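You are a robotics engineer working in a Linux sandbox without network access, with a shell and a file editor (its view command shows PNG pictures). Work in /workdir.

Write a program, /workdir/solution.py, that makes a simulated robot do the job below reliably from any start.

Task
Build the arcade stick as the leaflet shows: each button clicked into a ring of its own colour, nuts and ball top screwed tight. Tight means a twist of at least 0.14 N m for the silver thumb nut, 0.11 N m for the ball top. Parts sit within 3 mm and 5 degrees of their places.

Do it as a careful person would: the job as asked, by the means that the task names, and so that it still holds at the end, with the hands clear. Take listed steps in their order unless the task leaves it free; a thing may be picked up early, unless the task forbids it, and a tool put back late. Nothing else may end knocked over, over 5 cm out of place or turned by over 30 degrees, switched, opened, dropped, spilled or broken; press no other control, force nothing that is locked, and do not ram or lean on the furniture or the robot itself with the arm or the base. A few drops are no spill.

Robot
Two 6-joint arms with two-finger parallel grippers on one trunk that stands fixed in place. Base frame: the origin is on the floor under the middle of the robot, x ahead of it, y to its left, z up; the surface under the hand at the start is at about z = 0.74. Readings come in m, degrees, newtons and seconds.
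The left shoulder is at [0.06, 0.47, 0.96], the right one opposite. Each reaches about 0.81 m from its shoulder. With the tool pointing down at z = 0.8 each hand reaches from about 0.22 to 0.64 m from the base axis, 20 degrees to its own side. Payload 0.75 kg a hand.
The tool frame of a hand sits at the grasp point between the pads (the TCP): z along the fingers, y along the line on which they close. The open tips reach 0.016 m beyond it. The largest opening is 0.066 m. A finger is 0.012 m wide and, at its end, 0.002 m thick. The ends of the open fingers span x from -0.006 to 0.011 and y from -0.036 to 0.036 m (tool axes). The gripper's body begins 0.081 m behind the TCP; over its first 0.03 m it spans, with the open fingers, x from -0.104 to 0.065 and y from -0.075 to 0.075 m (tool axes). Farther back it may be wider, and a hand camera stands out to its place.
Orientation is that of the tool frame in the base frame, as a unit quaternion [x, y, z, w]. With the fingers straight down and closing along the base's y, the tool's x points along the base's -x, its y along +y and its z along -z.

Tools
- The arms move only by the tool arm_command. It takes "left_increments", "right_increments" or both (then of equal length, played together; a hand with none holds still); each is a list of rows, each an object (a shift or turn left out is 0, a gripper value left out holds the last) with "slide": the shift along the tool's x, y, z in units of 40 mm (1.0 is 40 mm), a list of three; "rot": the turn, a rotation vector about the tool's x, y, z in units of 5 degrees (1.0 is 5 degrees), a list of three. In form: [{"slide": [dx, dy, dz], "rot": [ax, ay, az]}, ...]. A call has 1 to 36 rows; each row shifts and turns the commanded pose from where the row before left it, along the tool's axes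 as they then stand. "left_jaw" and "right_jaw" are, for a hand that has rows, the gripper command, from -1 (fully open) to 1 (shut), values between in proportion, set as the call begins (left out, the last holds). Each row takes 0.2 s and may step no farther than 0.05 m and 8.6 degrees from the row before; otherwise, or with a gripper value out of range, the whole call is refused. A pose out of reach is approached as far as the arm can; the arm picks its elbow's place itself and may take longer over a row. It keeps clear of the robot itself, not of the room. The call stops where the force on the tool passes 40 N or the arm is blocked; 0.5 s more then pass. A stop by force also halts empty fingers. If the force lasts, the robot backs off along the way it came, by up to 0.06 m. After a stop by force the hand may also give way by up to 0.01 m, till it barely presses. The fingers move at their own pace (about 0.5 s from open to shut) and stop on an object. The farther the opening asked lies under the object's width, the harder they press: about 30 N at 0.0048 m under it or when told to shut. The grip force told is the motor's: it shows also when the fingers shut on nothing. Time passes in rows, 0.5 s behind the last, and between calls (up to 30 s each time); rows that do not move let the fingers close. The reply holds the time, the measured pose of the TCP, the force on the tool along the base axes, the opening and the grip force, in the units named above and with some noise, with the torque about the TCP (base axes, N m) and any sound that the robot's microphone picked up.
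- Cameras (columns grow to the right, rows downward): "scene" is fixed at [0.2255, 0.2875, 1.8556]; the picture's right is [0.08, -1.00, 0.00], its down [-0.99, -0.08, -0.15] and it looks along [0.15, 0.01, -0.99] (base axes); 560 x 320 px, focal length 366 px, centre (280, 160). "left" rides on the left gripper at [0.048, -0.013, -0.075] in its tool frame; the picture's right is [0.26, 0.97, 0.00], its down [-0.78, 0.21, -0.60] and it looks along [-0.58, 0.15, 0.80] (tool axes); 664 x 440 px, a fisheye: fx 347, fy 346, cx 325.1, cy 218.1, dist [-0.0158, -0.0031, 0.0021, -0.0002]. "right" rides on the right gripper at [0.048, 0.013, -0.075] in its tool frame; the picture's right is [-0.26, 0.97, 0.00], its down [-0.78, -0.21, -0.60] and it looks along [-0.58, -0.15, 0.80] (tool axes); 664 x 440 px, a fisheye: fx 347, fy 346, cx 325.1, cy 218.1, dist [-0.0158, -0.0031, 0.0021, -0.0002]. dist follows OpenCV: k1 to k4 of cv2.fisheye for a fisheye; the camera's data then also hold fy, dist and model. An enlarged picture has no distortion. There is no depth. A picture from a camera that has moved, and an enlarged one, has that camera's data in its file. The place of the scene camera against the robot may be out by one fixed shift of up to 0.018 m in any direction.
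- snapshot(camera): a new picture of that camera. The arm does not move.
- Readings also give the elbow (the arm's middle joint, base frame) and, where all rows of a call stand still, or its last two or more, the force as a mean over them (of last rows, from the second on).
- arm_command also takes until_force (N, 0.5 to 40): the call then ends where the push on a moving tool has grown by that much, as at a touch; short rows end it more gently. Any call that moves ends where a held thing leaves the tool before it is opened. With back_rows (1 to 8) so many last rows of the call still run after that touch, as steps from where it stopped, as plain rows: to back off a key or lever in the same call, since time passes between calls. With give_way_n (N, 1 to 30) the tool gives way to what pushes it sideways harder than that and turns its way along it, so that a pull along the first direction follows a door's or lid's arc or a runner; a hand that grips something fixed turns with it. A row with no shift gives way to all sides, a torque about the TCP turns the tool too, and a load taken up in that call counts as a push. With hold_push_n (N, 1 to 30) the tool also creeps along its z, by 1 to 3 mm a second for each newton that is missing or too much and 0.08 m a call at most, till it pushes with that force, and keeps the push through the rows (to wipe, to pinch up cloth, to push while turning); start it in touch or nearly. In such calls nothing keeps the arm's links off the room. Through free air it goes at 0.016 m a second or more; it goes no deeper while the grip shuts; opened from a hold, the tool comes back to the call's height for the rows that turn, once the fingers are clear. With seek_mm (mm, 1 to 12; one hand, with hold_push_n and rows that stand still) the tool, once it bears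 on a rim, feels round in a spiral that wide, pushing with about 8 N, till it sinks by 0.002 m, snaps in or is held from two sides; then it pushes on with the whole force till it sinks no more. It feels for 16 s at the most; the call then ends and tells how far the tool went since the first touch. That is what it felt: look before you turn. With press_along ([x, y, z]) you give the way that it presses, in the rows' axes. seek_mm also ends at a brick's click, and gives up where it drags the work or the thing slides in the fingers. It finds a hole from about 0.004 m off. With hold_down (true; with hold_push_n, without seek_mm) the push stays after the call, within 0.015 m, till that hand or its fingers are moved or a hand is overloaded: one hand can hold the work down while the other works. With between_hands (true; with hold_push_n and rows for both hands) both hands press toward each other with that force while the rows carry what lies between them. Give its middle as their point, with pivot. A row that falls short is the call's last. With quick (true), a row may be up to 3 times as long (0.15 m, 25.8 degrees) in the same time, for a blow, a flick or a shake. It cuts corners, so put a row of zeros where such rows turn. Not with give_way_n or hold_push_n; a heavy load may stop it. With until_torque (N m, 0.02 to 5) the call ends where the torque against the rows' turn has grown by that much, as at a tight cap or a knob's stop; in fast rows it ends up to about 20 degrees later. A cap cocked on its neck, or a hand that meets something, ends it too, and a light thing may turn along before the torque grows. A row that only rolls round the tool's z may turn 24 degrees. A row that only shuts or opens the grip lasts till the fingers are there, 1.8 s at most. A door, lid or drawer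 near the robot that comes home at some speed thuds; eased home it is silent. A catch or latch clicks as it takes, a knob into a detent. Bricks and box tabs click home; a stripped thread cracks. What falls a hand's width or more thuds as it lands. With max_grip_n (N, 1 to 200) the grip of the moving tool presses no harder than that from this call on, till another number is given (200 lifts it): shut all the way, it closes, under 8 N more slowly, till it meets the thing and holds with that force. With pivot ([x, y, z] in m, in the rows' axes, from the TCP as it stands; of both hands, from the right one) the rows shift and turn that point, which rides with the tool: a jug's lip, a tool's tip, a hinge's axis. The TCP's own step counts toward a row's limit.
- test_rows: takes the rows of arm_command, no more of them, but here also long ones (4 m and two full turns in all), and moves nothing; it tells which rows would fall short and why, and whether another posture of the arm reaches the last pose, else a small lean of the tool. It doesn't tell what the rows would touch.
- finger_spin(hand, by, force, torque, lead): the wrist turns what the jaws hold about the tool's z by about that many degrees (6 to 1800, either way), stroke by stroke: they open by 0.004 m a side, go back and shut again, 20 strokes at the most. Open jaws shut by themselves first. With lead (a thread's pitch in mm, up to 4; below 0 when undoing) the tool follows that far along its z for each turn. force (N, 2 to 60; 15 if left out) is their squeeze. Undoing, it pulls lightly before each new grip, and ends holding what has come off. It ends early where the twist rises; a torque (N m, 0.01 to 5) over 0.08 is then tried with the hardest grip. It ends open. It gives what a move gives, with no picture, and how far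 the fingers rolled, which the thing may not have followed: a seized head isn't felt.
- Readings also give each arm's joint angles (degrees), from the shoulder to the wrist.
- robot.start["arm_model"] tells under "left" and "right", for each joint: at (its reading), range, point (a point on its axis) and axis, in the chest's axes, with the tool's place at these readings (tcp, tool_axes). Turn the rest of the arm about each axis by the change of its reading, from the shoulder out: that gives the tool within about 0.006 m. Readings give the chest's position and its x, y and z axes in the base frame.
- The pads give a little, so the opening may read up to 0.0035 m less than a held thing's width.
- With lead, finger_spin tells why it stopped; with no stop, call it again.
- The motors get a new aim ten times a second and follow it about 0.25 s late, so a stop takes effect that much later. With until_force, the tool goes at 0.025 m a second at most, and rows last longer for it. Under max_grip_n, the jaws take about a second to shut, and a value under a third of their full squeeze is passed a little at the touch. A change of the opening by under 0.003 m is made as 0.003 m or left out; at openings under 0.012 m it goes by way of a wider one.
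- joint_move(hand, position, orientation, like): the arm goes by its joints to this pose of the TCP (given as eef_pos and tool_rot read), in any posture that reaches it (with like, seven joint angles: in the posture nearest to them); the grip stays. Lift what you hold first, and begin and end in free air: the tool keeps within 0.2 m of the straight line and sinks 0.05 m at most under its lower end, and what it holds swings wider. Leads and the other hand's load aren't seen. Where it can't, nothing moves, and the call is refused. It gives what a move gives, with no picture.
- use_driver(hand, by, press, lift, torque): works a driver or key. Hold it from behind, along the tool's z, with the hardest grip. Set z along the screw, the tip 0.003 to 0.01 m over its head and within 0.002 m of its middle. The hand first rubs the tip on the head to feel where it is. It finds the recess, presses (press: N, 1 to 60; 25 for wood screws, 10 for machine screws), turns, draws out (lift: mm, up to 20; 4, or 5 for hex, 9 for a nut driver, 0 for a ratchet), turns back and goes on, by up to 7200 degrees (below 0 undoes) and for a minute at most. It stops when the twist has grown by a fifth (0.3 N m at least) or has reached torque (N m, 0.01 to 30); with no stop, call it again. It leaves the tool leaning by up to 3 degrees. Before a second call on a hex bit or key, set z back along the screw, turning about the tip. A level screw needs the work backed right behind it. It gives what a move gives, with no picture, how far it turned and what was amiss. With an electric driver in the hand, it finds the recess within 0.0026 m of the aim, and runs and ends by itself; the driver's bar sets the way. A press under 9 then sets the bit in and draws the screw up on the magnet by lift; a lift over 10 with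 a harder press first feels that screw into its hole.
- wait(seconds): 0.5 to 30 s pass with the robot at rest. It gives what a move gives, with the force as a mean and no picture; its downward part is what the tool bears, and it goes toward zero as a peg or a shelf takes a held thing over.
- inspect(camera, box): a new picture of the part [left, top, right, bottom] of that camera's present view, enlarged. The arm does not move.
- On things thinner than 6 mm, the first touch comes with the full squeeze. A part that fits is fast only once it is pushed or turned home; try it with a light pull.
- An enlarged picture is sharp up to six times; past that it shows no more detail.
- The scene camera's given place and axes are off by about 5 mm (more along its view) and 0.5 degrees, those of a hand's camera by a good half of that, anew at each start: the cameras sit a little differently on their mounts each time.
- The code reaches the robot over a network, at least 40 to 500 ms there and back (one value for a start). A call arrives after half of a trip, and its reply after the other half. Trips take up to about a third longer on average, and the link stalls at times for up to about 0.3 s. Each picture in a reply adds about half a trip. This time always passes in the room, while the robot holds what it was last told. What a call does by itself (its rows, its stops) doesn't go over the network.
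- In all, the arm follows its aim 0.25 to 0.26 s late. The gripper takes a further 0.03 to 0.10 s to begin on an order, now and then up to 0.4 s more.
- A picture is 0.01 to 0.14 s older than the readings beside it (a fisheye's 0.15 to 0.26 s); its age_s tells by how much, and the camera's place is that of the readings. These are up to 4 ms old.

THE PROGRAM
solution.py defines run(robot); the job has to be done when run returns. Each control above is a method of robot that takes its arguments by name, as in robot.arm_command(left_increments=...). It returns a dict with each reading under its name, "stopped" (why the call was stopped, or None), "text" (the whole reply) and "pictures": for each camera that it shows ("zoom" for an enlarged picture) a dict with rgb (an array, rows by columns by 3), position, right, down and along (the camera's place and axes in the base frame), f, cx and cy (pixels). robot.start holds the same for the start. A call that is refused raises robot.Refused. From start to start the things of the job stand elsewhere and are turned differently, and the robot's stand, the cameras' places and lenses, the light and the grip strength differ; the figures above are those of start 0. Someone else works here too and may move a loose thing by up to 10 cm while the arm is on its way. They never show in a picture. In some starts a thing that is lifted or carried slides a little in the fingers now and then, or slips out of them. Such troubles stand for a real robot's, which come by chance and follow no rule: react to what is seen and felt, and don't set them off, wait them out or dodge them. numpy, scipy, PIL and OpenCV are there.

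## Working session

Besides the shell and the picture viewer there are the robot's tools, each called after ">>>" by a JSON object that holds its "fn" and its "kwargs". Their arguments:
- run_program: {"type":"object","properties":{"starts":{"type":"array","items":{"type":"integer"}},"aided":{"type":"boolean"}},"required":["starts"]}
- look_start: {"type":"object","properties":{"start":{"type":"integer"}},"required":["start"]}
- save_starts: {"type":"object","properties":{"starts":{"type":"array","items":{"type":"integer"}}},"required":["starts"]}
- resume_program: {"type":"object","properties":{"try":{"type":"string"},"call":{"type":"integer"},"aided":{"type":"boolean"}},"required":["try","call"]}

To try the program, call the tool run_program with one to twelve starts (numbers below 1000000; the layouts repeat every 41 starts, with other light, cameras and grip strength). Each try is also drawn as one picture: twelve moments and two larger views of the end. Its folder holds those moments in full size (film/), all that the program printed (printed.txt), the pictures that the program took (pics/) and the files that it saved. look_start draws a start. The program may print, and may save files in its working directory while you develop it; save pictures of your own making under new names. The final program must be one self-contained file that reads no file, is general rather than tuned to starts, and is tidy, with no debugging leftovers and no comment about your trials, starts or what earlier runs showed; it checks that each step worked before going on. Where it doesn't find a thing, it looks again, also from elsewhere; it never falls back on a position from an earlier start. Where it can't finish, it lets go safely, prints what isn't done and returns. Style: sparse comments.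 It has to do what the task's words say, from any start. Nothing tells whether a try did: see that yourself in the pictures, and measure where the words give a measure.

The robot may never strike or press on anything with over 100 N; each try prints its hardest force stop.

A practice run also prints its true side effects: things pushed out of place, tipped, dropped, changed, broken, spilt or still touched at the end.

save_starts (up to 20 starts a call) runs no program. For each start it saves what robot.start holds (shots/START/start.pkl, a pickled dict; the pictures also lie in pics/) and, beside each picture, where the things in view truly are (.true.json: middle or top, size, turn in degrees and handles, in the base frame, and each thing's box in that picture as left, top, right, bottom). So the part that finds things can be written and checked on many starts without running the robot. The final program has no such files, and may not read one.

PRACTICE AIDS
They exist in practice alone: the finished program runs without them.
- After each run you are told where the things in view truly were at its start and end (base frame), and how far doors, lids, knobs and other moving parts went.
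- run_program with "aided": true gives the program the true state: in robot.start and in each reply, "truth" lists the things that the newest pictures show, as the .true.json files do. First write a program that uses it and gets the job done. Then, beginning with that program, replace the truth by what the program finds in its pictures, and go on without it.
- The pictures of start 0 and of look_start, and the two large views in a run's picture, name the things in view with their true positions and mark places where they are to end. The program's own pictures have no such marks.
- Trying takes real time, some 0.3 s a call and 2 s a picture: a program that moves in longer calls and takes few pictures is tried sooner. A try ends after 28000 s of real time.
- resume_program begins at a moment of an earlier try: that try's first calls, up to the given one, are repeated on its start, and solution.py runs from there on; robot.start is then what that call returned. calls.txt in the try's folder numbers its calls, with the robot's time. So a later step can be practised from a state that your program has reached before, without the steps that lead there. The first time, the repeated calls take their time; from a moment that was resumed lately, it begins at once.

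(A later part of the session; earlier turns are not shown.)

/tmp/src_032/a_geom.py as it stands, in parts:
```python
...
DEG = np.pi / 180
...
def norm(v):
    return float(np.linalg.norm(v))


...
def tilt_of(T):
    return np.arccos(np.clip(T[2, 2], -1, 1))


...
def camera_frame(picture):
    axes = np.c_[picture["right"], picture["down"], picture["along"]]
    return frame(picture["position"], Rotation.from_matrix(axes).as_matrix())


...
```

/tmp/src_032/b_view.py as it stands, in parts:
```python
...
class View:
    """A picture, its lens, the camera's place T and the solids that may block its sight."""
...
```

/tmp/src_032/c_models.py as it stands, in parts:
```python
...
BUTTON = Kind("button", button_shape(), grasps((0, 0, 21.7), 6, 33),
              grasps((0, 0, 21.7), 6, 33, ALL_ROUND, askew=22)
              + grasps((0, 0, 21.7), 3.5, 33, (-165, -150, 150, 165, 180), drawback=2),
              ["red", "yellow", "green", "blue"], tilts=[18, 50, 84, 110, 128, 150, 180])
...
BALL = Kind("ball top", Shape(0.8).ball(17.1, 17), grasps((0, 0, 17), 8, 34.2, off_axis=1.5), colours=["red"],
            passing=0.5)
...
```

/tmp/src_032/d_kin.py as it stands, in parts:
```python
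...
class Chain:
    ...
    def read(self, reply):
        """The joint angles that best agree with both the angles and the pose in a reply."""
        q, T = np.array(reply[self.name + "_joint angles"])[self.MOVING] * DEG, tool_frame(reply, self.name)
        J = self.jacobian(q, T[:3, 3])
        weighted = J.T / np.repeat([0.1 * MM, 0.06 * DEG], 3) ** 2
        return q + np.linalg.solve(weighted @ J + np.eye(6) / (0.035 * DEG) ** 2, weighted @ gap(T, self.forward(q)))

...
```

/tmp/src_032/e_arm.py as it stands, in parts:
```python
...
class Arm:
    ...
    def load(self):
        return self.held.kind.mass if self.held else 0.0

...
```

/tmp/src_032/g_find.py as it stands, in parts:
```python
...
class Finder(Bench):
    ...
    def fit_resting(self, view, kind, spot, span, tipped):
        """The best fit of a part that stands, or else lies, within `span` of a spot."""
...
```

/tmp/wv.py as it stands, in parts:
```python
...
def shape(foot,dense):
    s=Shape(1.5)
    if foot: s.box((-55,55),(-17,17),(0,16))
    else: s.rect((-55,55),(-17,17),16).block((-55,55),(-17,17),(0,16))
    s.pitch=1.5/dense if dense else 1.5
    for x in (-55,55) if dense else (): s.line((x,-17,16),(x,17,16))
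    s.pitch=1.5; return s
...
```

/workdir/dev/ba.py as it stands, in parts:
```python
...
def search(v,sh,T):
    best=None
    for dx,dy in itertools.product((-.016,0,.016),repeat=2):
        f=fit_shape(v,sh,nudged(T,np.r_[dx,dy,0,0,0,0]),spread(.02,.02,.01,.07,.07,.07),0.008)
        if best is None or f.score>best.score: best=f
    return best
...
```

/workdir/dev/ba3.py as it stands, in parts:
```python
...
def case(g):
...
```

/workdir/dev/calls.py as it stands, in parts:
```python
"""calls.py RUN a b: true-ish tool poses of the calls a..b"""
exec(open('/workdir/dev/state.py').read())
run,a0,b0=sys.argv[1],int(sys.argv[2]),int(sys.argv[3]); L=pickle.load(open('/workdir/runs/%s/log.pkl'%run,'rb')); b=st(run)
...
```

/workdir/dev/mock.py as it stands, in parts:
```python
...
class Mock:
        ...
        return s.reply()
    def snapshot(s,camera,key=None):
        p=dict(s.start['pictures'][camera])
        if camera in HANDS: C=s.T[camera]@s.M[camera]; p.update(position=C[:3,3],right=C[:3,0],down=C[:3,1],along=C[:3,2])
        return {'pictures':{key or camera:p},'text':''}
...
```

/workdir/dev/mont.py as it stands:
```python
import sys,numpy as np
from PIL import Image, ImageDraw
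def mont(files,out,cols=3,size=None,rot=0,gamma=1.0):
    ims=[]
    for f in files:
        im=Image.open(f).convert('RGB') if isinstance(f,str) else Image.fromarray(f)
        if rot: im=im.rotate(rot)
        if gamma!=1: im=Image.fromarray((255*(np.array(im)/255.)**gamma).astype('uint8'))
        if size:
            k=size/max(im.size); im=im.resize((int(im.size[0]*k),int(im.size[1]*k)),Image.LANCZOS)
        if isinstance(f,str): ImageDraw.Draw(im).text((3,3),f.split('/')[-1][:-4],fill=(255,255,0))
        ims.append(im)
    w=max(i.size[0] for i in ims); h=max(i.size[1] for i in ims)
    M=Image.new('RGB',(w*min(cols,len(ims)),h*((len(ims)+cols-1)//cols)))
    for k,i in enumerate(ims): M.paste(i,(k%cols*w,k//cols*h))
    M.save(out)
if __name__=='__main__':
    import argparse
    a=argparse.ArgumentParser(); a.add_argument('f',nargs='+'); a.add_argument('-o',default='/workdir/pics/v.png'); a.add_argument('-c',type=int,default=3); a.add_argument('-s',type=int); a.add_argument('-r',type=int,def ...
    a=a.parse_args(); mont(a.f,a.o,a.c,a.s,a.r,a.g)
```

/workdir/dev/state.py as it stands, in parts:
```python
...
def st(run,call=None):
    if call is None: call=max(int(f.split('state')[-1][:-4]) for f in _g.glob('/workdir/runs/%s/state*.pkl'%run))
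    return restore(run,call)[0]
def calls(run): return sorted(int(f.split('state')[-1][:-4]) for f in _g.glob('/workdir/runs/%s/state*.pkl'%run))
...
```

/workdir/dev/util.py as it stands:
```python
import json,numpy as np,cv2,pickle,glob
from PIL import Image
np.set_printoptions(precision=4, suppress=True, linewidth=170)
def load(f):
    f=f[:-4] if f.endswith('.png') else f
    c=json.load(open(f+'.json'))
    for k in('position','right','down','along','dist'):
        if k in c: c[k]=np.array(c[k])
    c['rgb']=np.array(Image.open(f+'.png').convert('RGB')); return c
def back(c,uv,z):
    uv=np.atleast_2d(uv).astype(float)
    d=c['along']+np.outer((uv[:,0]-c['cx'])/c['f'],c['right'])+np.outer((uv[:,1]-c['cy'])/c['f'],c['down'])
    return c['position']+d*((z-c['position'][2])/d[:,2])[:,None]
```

View /workdir/runs/032_start33/film.png

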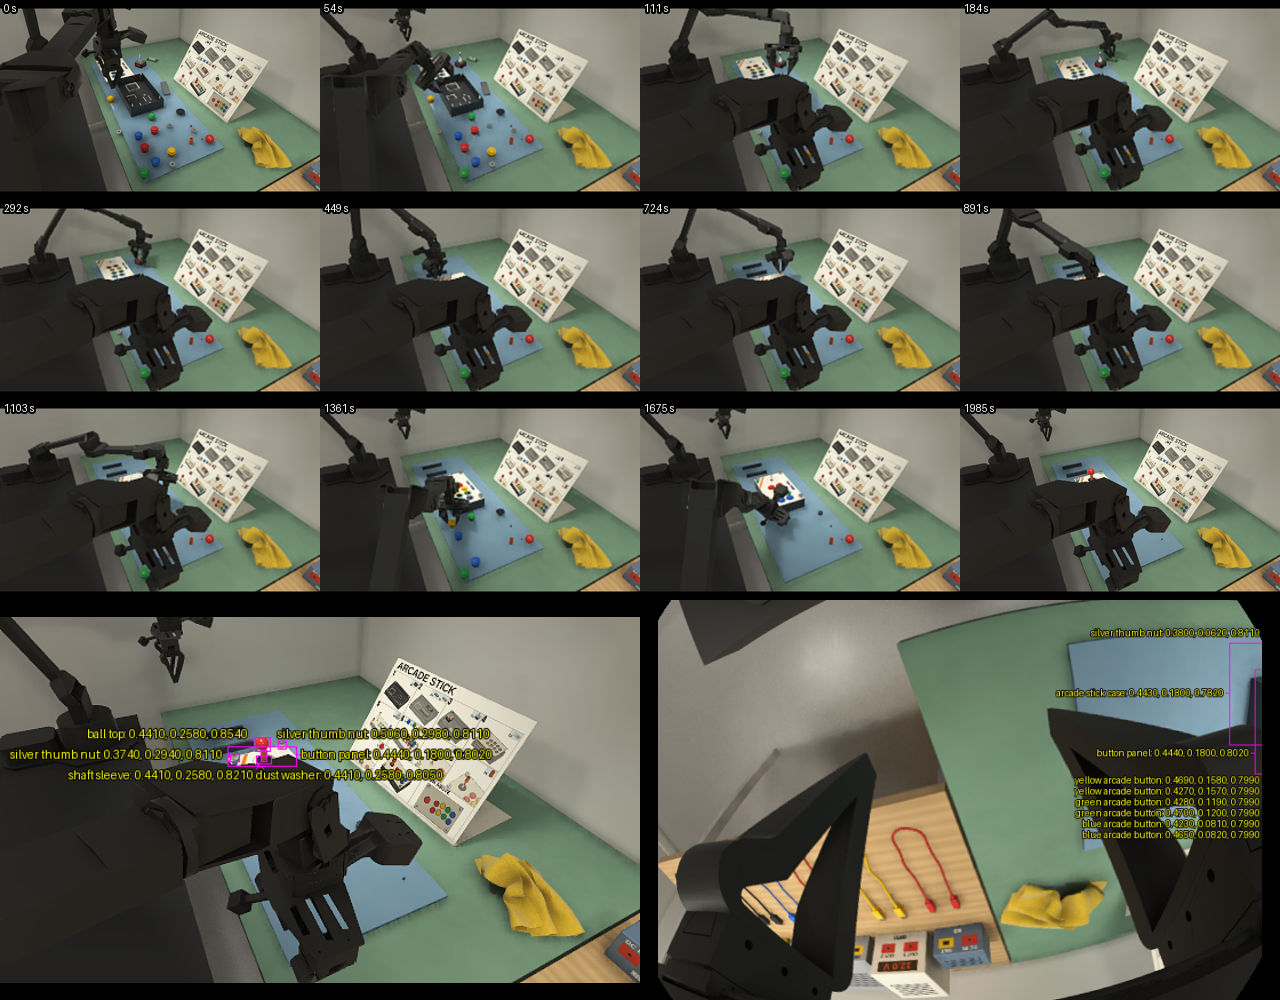

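View /workdir/runs/032_start32/film.png

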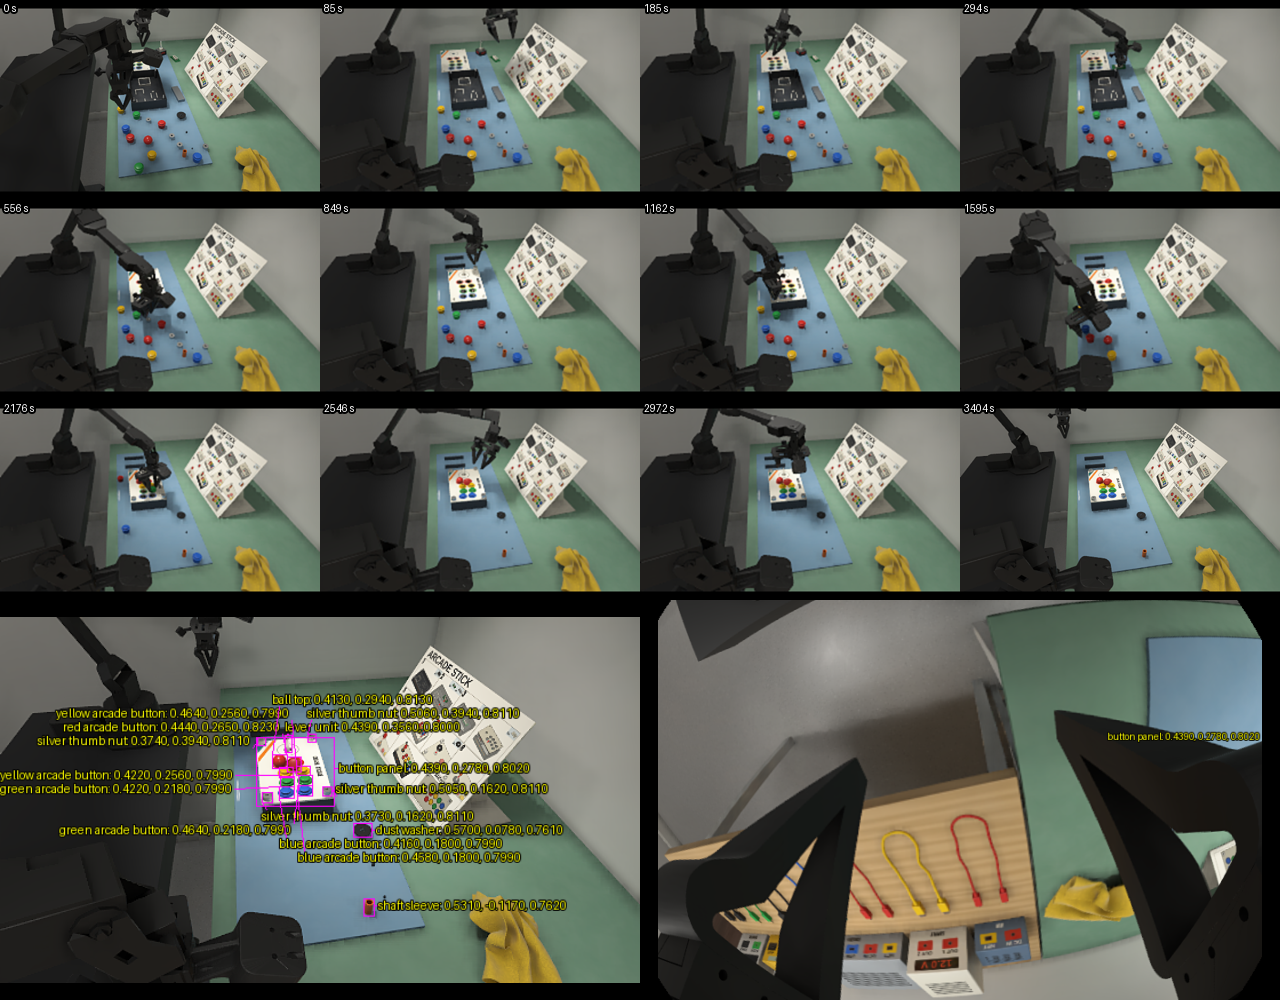

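```bash
cd /workdir; cat > /tmp/ver.py <<'E'
import glob,json,cv2,numpy as np,sys
def pics(run):
    F=sorted((f for f in glob.glob('/workdir/runs/%s/pics/*.png'%run) if '/000_' not in f),key=lambda f:int(f.split('/')[-1].split('_')[0]))
    C=[l.split() for l in open('/workdir/runs/%s/calls.txt'%run)]
    C=[(int(c[0]),float(c[1])) for c in C if c[3] in('snapshot','inspect')]
    return [(c,t,f) for (c,t),f in zip(C,F)]
def meta(f): return json.load(open(f[:-3]+'json'))
def tile(f,label,h=300,w=None):
    im=cv2.imread(f); im=(255*(im/255.)**0.75).astype('u1'); im=cv2.resize(im,(w or int(im.shape[1]*h/im.shape[0]),h),interpolation=cv2.INTER_AREA)
    cv2.putText(im,label,(4,16),0,0.5,(0,255,255),1,cv2.LINE_AA); return im
def sheet(T,n):
    T=T+[np.zeros_like(T[0])]*(-len(T)%n); return np.vstack([np.hstack(T[i:i+n]) for i in range(0,len(T),n)])
E
python3 - <<'E'
exec(open('/tmp/ver.py').read())
P=pics('032_start33'); print(len(P),P[-1]); print(meta(P[-1][2]))
T=[]
for n in (31,33,34,35,36,37,38,39,40):
    P=[p for p in pics('032_start%d'%n) if 'zoom' not in p[2]]
    T.append(tile(P[-1][2],'%d call %d'%(n,P[-1][0]),330,498))
cv2.imwrite('/tmp/v.png',sheet(T,3))
E
cat runs/032_start32/printed.txt | cut -c1-120
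```

```text
323 (1600, 1982.1, '/workdir/runs/032_start33/pics/1668_zoom.png')
{'position': [0.415, 0.2134, 0.9633], 'right': [-0.9086, 0.4146, -0.0516], 'down': [0.3176, 0.7658, 0.559], 'along': [0.2712, 0.4916, -0.8276], 'f': 1629.6, 'cx': 327.1, 'cy': 659.5, 'age_s': 0.18}
the button is not where it was; trying again
the button slipped out; trying again
the left arm was stopped: stopped in row 2 (left hand): the force on the tool passed its limit at 40 N (the readings are
the button did not go in; trying again
the button slipped out; trying again
no button was found
the button is not where it was; trying again
no button was found
Giving up: too many tries with a button.
Not done: the button at (-27, 16) mm in the case; the washer at (0, 78) mm in the case; the sleeve at (0, 78) mm in the 
```

View /tmp/v.png

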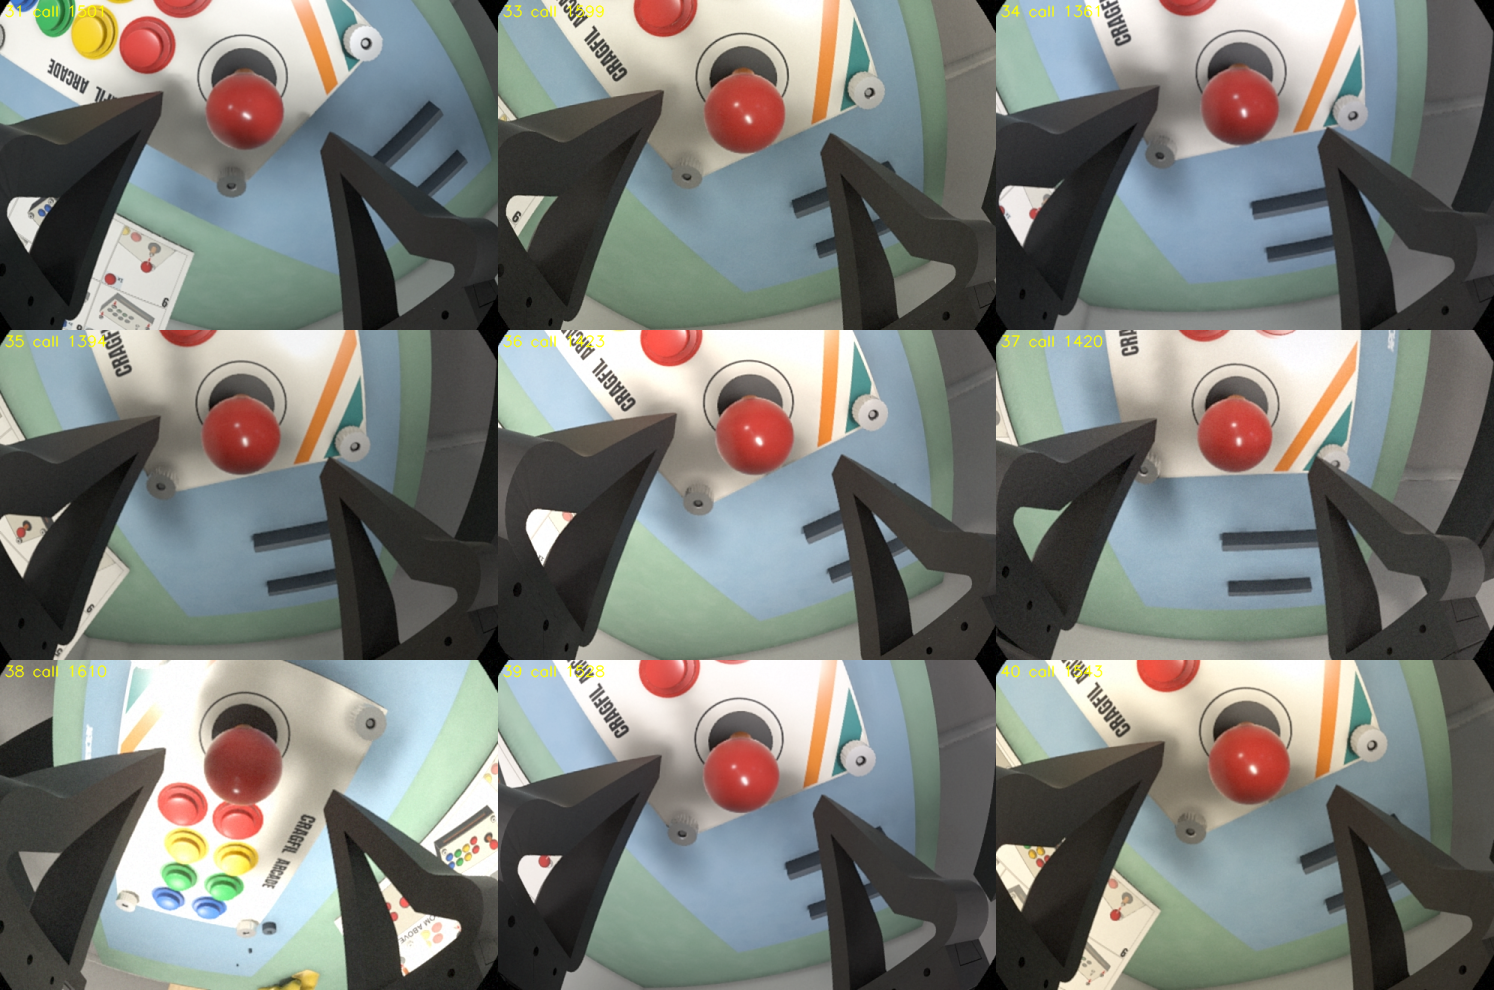

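```bash
cd /workdir; cat >> /tmp/ver.py <<'E'
CASE={31:(.44,.075),32:(.439,.278),33:(.443,.18),34:(.437,.279),35:(.441,.279),36:(.442,.276),37:(.442,.279),38:(.442,.177),39:(.442,.176),40:(.44,.178)}
def aim(f,z):
    m=meta(f); h,w=cv2.imread(f).shape[:2]
    d=np.array(m['along'])+np.array(m['right'])*(w/2-m['cx'])/m['f']+np.array(m['down'])*(h/2-m['cy'])/m['f']
    p=np.array(m['position']); return p+d*(z-p[2])/d[2],p
E
python3 - <<'E'
exec(open('/tmp/ver.py').read())
T=[]
for n in (31,33,34,35,36,37,38,39,40):
    P=pics('032_start%d'%n); row=[]
    for name,off,z in (('board',None,0.765),('weight',None,0.762),('lever',(0,.078),0.80)): pass
    hits=[]
    for (c0,t0,f0),(c,t,f) in zip(P,P[1:]):
        if 70<c<420 and c==c0+1 and 'zoom' in f and 'zoom' not in f0:
            a,p=aim(f,0.775); d=a[:2]-CASE[n]
            if abs(d[0])<0.055 and abs(d[1])<0.11 and p[2]<0.98: hits.append((c,f,d))
    print(n,[(c,tuple((d*1e3).round().astype(int).tolist())) for c,f,d in hits])
    T+=[tile(f,'%d c%d'%(n,c),250,250) for c,f,d in hits[:2]]
cv2.imwrite('/tmp/v.png',sheet(T,6))
E
```

```text
31 [(107, (34, -32)), (150, (-38, -25)), (180, (4, 66))]
33 [(149, (35, -44)), (192, (-44, -40)), (227, (3, 56)), (259, (51, -21))]
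34 [(164, (36, -33)), (212, (-36, -28)), (246, (9, 61))]
35 [(150, (32, -28)), (196, (-42, -20)), (226, (4, 65)), (256, (49, -15))]
36 [(111, (38, -24)), (161, (-34, -15)), (193, (17, 75))]
37 [(160, (29, -32)), (210, (-42, -25)), (240, (-4, 67)), (271, (45, -27))]
38 [(168, (32, -30)), (222, (-41, -21)), (254, (4, 71))]
39 [(129, (30, -37)), (187, (-43, -29)), (225, (-4, 68)), (256, (54, -19))]
40 [(161, (37, -30)), (218, (-35, -18)), (258, (15, 68))]
```

View /tmp/v.png

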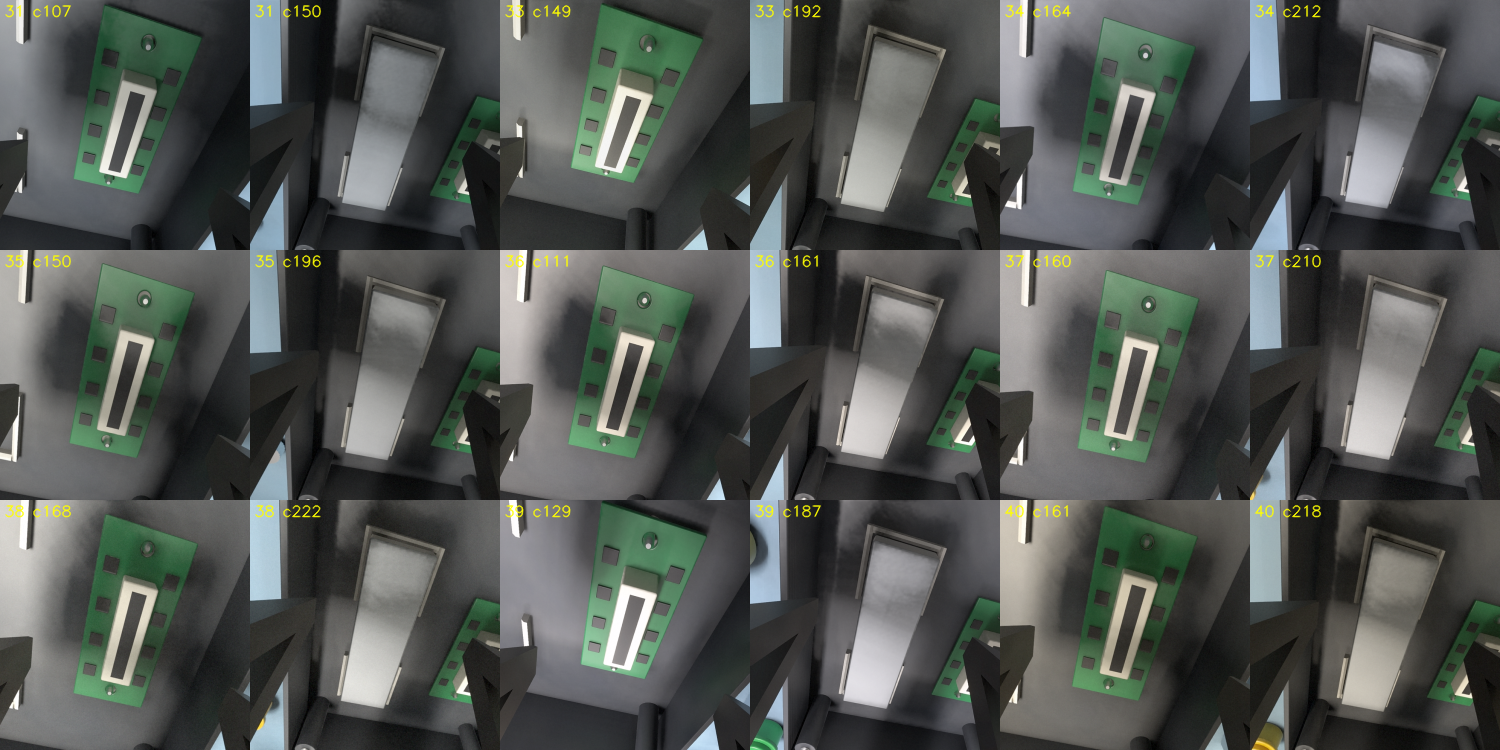

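```bash
cd /workdir; awk 'NF>4' runs/032_start33/calls.txt | head -5; awk 'NF>4' runs/032_start32/calls.txt | head -5; python3 - <<'E'
exec(open('/tmp/ver.py').read())
P=pics('032_start33'); H=[]
for c,t,f in P:
    if 'zoom' in f and c>280:
        a,p=aim(f,0.811)
        if np.linalg.norm(a[:2]-[0.512,0.066])<0.02: H.append((c,f))
print([c for c,f in H]); T=[tile(H[-1][1],'33 nut4 c%d'%H[-1][0],250,250)]
for c,t,f in P:
    if 'zoom' in f and c>280:
        a,p=aim(f,0.811)
        if np.linalg.norm(a[:2]-[0.380,0.062])<0.02: last=(c,f)
T.append(tile(last[1],'33 nut3 c%d'%last[0],250,250))
P=pics('032_start32')
Q=[(c,t,f) for c,t,f in P if 1250<t<2000]
print(len(Q),Q[0][:2],Q[-1][:2])
T+=[tile(f,'32 c%d %ds'%(c,t),250,250) for c,t,f in Q[::max(1,len(Q)//22)][:22]]
cv2.imwrite('/tmp/v.png',sheet(T,6))
E
```

```text
[920]
63 (708, 1265.1) (1167, 1992.6)
```

View /tmp/v.png

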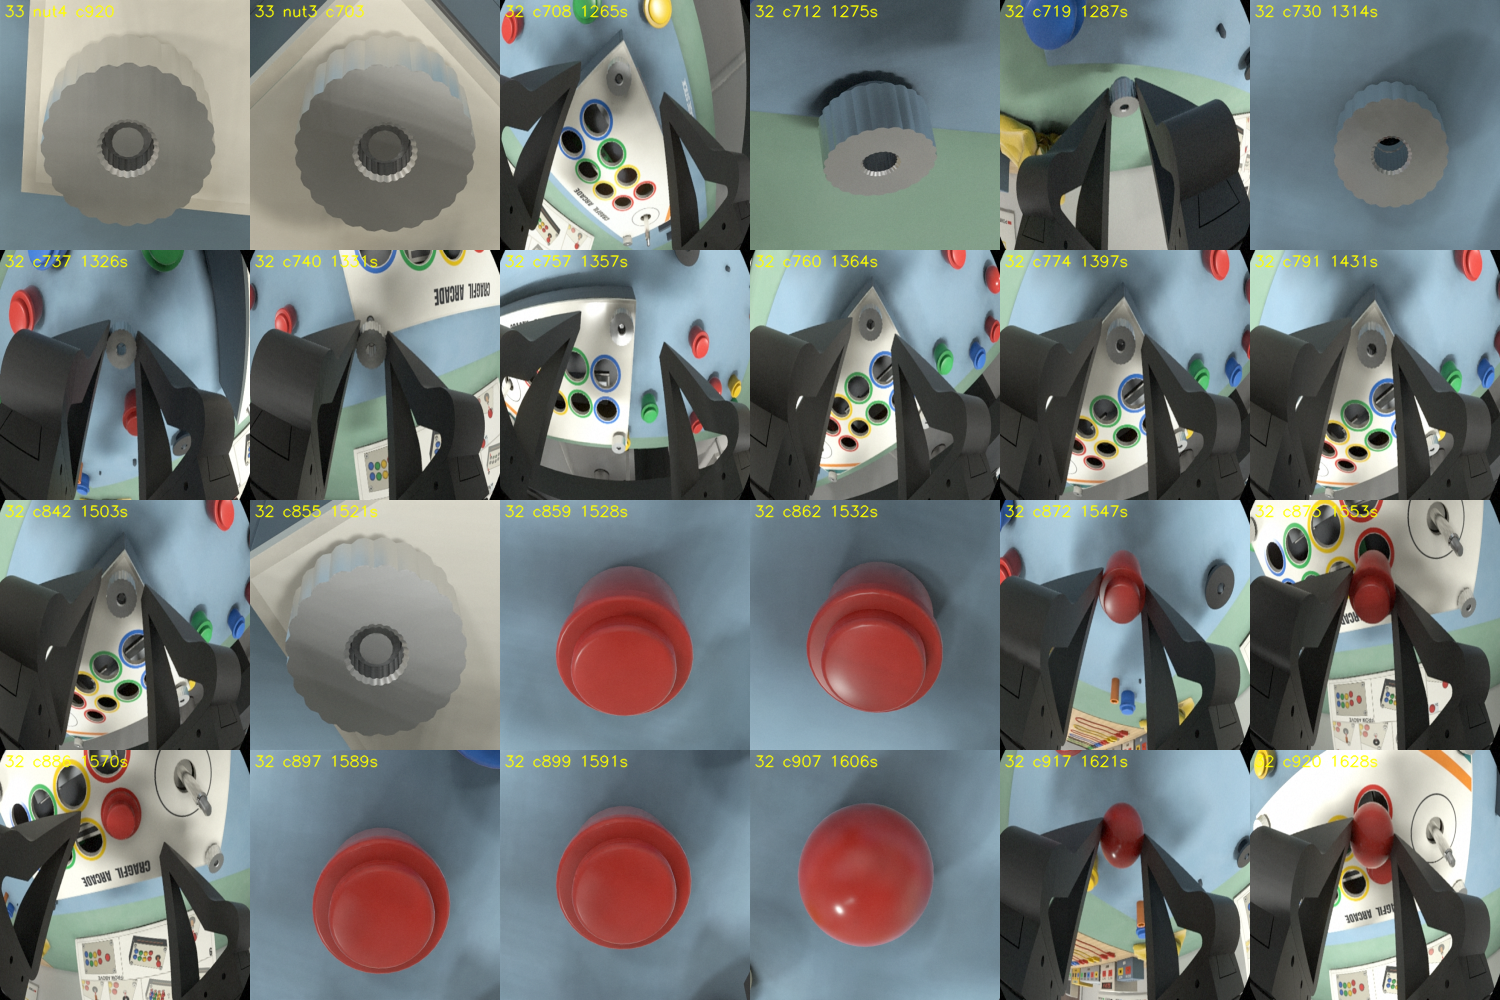

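```bash
cd /workdir; sed -n 893,912p runs/032_start32/calls.txt | tr '\n' ';'; echo; python3 - <<'E'
exec(open('/tmp/ver.py').read())
P=pics('032_start32'); T=[]
for c,t,f in P:
    if 'zoom' in f and (c<130 or 895<c<915):
        a,p=aim(f,0.765); im=cv2.imread(f).astype(float); h,w=im.shape[:2]; m=im[h//2-25:h//2+25,w//2-25:w//2+25].mean((0,1))
        if m[2]>1.6*m[1]: print(c,a.round(3),p.round(3),f[-14:]); T.append(tile(f,'c%d'%c,250,250))
T+=[tile(f,'c%d'%c,250,377)[:,63:313] for c,t,f in P if 895<c<912 and 'zoom' not in f]
cv2.imwrite('/tmp/v.png',sheet(T,6))
E
```

```text
893 1582.1 s arm_command;894 1583.3 s arm_command;895 1585.4 s arm_command;896 1588.7 s arm_command;897 1589.2 s inspect;898 1590.7 s snapshot;899 1591.5 s inspect;900 1593.4 s arm_command;901 1595.0 s arm_command;902 1597.3 s arm_command;903 1599.0 s arm_command;904 1602.1 s arm_command;905 1602.6 s inspect;906 1606.0 s arm_command;907 1606.5 s inspect;908 1607.9 s snapshot;909 1610.1 s arm_command;910 1612.1 s arm_command;911 1613.3 s arm_command;912 1614.7 s arm_command;
64 [ 0.412 -0.044  0.765] [0.424 0.04  1.056] s/083_zoom.png
65 [ 0.342 -0.025  0.765] [0.425 0.039 1.056] s/084_zoom.png
66 [0.483 0.029 0.765] [0.425 0.039 1.056] s/085_zoom.png
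70 [ 0.54  -0.132  0.765] [0.425 0.038 1.056] s/090_zoom.png
897 [ 0.337 -0.007  0.765] [0.313 0.018 0.887] s/960_zoom.png
899 [ 0.342 -0.009  0.765] [0.313 0.019 0.886] s/962_zoom.png
907 [ 0.408 -0.027  0.765] [0.355 0.016 0.882] s/971_zoom.png
```

View /tmp/v.png

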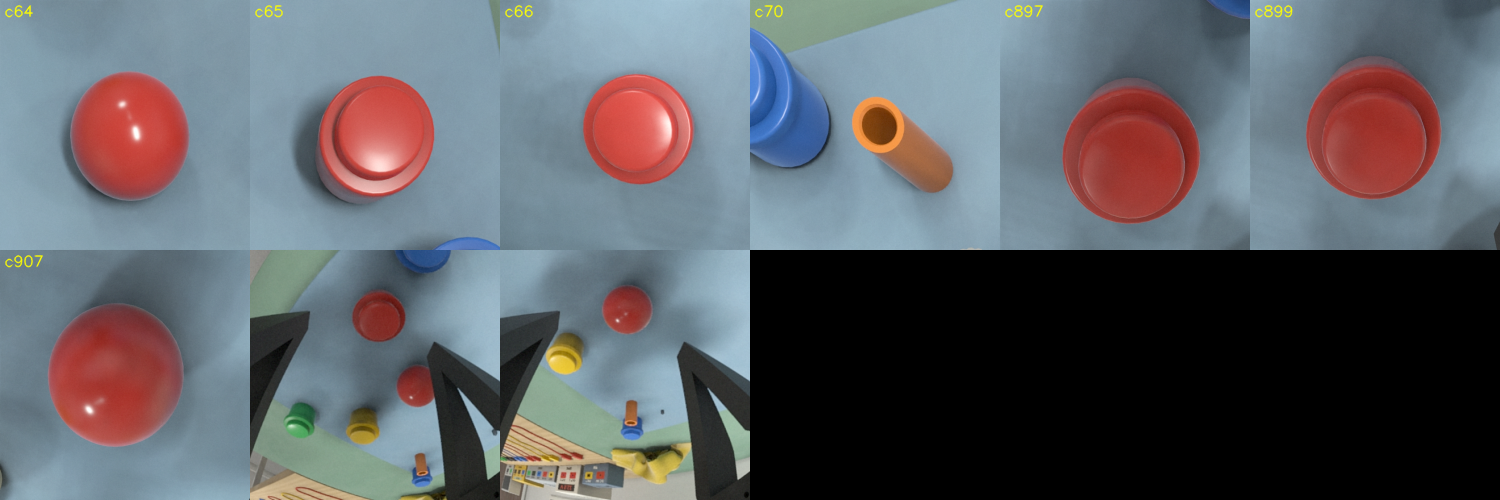

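```bash
cd /workdir; python3 - <<'E'
import re,glob,collections
R=collections.defaultdict(dict)
for d in sorted(glob.glob('/workdir/runs/031_*')+glob.glob('/workdir/runs/028_*')):
    for l in open(d+'/log.txt'):
        m=re.search(r'^ *(\d+).*ident (button|ball top) tilt (\d+) filled (\S+) merit (\S+) red (\S+)/',l)
        if m and int(m[1])<135: R[d[-11:],m[1]][m[2]+('T' if int(m[3])>10 else '')]=(float(m[6]),float(m[5]))
A=[(v['button'][0],v['ball top'][0],v.get('buttonT',(0,0))[0],k) for k,v in R.items() if 'button' in v and 'ball top' in v]
print('ball wins:',sorted((a,b,t) for a,b,t,k in A if b-.5>a-.36 and b>.5))
print('button wins:',sorted((a,b) for a,b,t,k in A if b-.5<=a-.36 and a>.36))
E
cat > /tmp/k.py <<'E'
exec(open('/workdir/dev/state.py').read()); exec(open('/tmp/ver.py').read().replace('def tile','def _t').replace('def sheet','def _s'))
b=st('031_start27',118)
for c,t,f in pics('032_start32'):
    if c in (64,65,66,897,899,907):
        p=_load(f); v=View(p,camera_frame(p)); a,_=aim(f,0.765)
        for dz in (-0.012,-0.006,0,0.006,0.012):
            b.case.T[2,3]=0.75+dz; spot=aim(f,0.758+dz)[0]-[0,0,0.01]; out=[]
            for k,tp in ((BALL,False),(BUTTON,False),(BUTTON,True)):
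                r=b.fit_resting(v,k,spot,0.014,tp); out.append('%s %.2f t%.0f z%.3f'%(k.name[:4],r.score,tilt_of(r.T)/DEG,r.T[2,3]))
            if c in (64,907) or dz==0: print(c,dz,' | '.join(out))
E
python3 /tmp/k.py 2>&1 | tail -20
```

```text
ball wins: [(0.11, 0.63, 0.34), (0.11, 0.65, 0.35), (0.12, 0.53, 0.4), (0.12, 0.74, 0), (0.13, 0.58, 0.26), (0.13, 0.63, 0.47), (0.13, 0.64, 0.45), (0.14, 0.55, 0.39), (0.14, 0.64, 0.44), (0.14, 0.73, 0), (0.15, 0.54, 0.4), (0.15, 0.57, 0.28), (0.15, 0.63, 0.43), (0.15, 0.68, 0), (0.16, 0.66, 0.43), (0.17, 0.51, 0.33), (0.17, 0.56, 0.38), (0.17, 0.62, 0.27), (0.17, 0.62, 0.39), (0.17, 0.62, 0.41), (0.17, 0.75, 0), (0.18, 0.72, 0), (0.18, 0.77, 0), (0.19, 0.6, 0.36), (0.21, 0.75, 0), (0.25, 0.79, 0), (0.26, 0.65, 0.48), (0.29, 0.6, 0.47), (0.39, 0.91, 0), (0.41, 0.65, 0), (0.56, 0.72, 0), (0.57, 0.79, 0), (0.63, 0.85, 0), (0.63, 0.93, 0), (0.64, 0.8, 0), (0.66, 0.81, 0), (0.68, 0.83, 0)]
button wins: [(0.54, 0.65), (0.56, 0.64), (0.57, 0.17), (0.57, 0.28), (0.58, 0.67), (0.59, 0.2), (0.59, 0.3), (0.6, 0.15), (0.6, 0.25), (0.6, 0.61), (0.61, 0.2), (0.61, 0.2), (0.62, 0.18), (0.62, 0.22), (0.62, 0.39), (0.63, 0.21), (0.63, 0.21), (0.63, 0.27), (0.63, 0.28), (0.64, 0.18), (0.64, 0.21), (0.64, 0.22), (0.64, 0.23), (0.64, 0.24), (0.64, 0.28), (0.64, 0.34), (0.65, 0.17), (0.65, 0.24), (0.65, 0.25), (0.66, 0.21), (0.66, 0.25), (0.66, 0.26), (0.66, 0.33), (0.67, 0.2), (0.67, 0.22), (0.67, 0.24), (0.67, 0.27), (0.67, 0.79), (0.68, 0.17), (0.68, 0.28), (0.69, 0.77), (0.7, 0.22), (0.7, 0.24), (0.71, 0.2), (0.71, 0.29), (0.72, 0.19), (0.72, 0.2), (0.75, 0.19)]
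Traceback (most recent call last):
  File "/tmp/k.py", line 2, in <module>
    b=st('031_start27',118)
  File "<string>", line 9, in st
  File "/workdir/dev/logged.py", line 46, in restore
    LOG.first=call; return _Q(open('/workdir/runs/%s/state%d.pkl'%(run,call),'rb')).load()
                              ~~~~^^^^^^^^^^^^^^^^^^^^^^^^^^^^^^^^^^^^^^^^^^^^^^^^
FileNotFoundError: [Errno 2] No such file or directory: '/workdir/runs/031_start27/state118.pkl'
```

```bash
cd /workdir && cmp solution.py /tmp/final_032.py && echo same && python3 -m py_compile solution.py && wc solution.py && grep -n "open(\|pickle\|np.load\|imread\|imwrite\|truth\|savez" solution.py; grep -n "#" solution.py | head -60
```

```text
same
  2324  14522 117771 solution.py
20:# ---------------------------------------------------------------- geometry
129:# ---------------------------------------------------------------- pictures and model fits
489:# ---------------------------------------------------------------- the hand and the parts (mm)
691:# ---------------------------------------------------------------- kinematics
883:# ---------------------------------------------------------------- the arms
1132:# ---------------------------------------------------------------- the bench
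1183:        # Like the walls, in the axes of the case's first site; till it is found, all that the stand may cover.
1396:# ---------------------------------------------------------------- finding the parts
1566:            # Its rounded edges tell its distance less well than the ground does.
1643:# ---------------------------------------------------------------- taking and setting down
1989:# ---------------------------------------------------------------- the job
2272:            # A leaning hand may bind on the part, so it has to meet the twist twice in a row.
```

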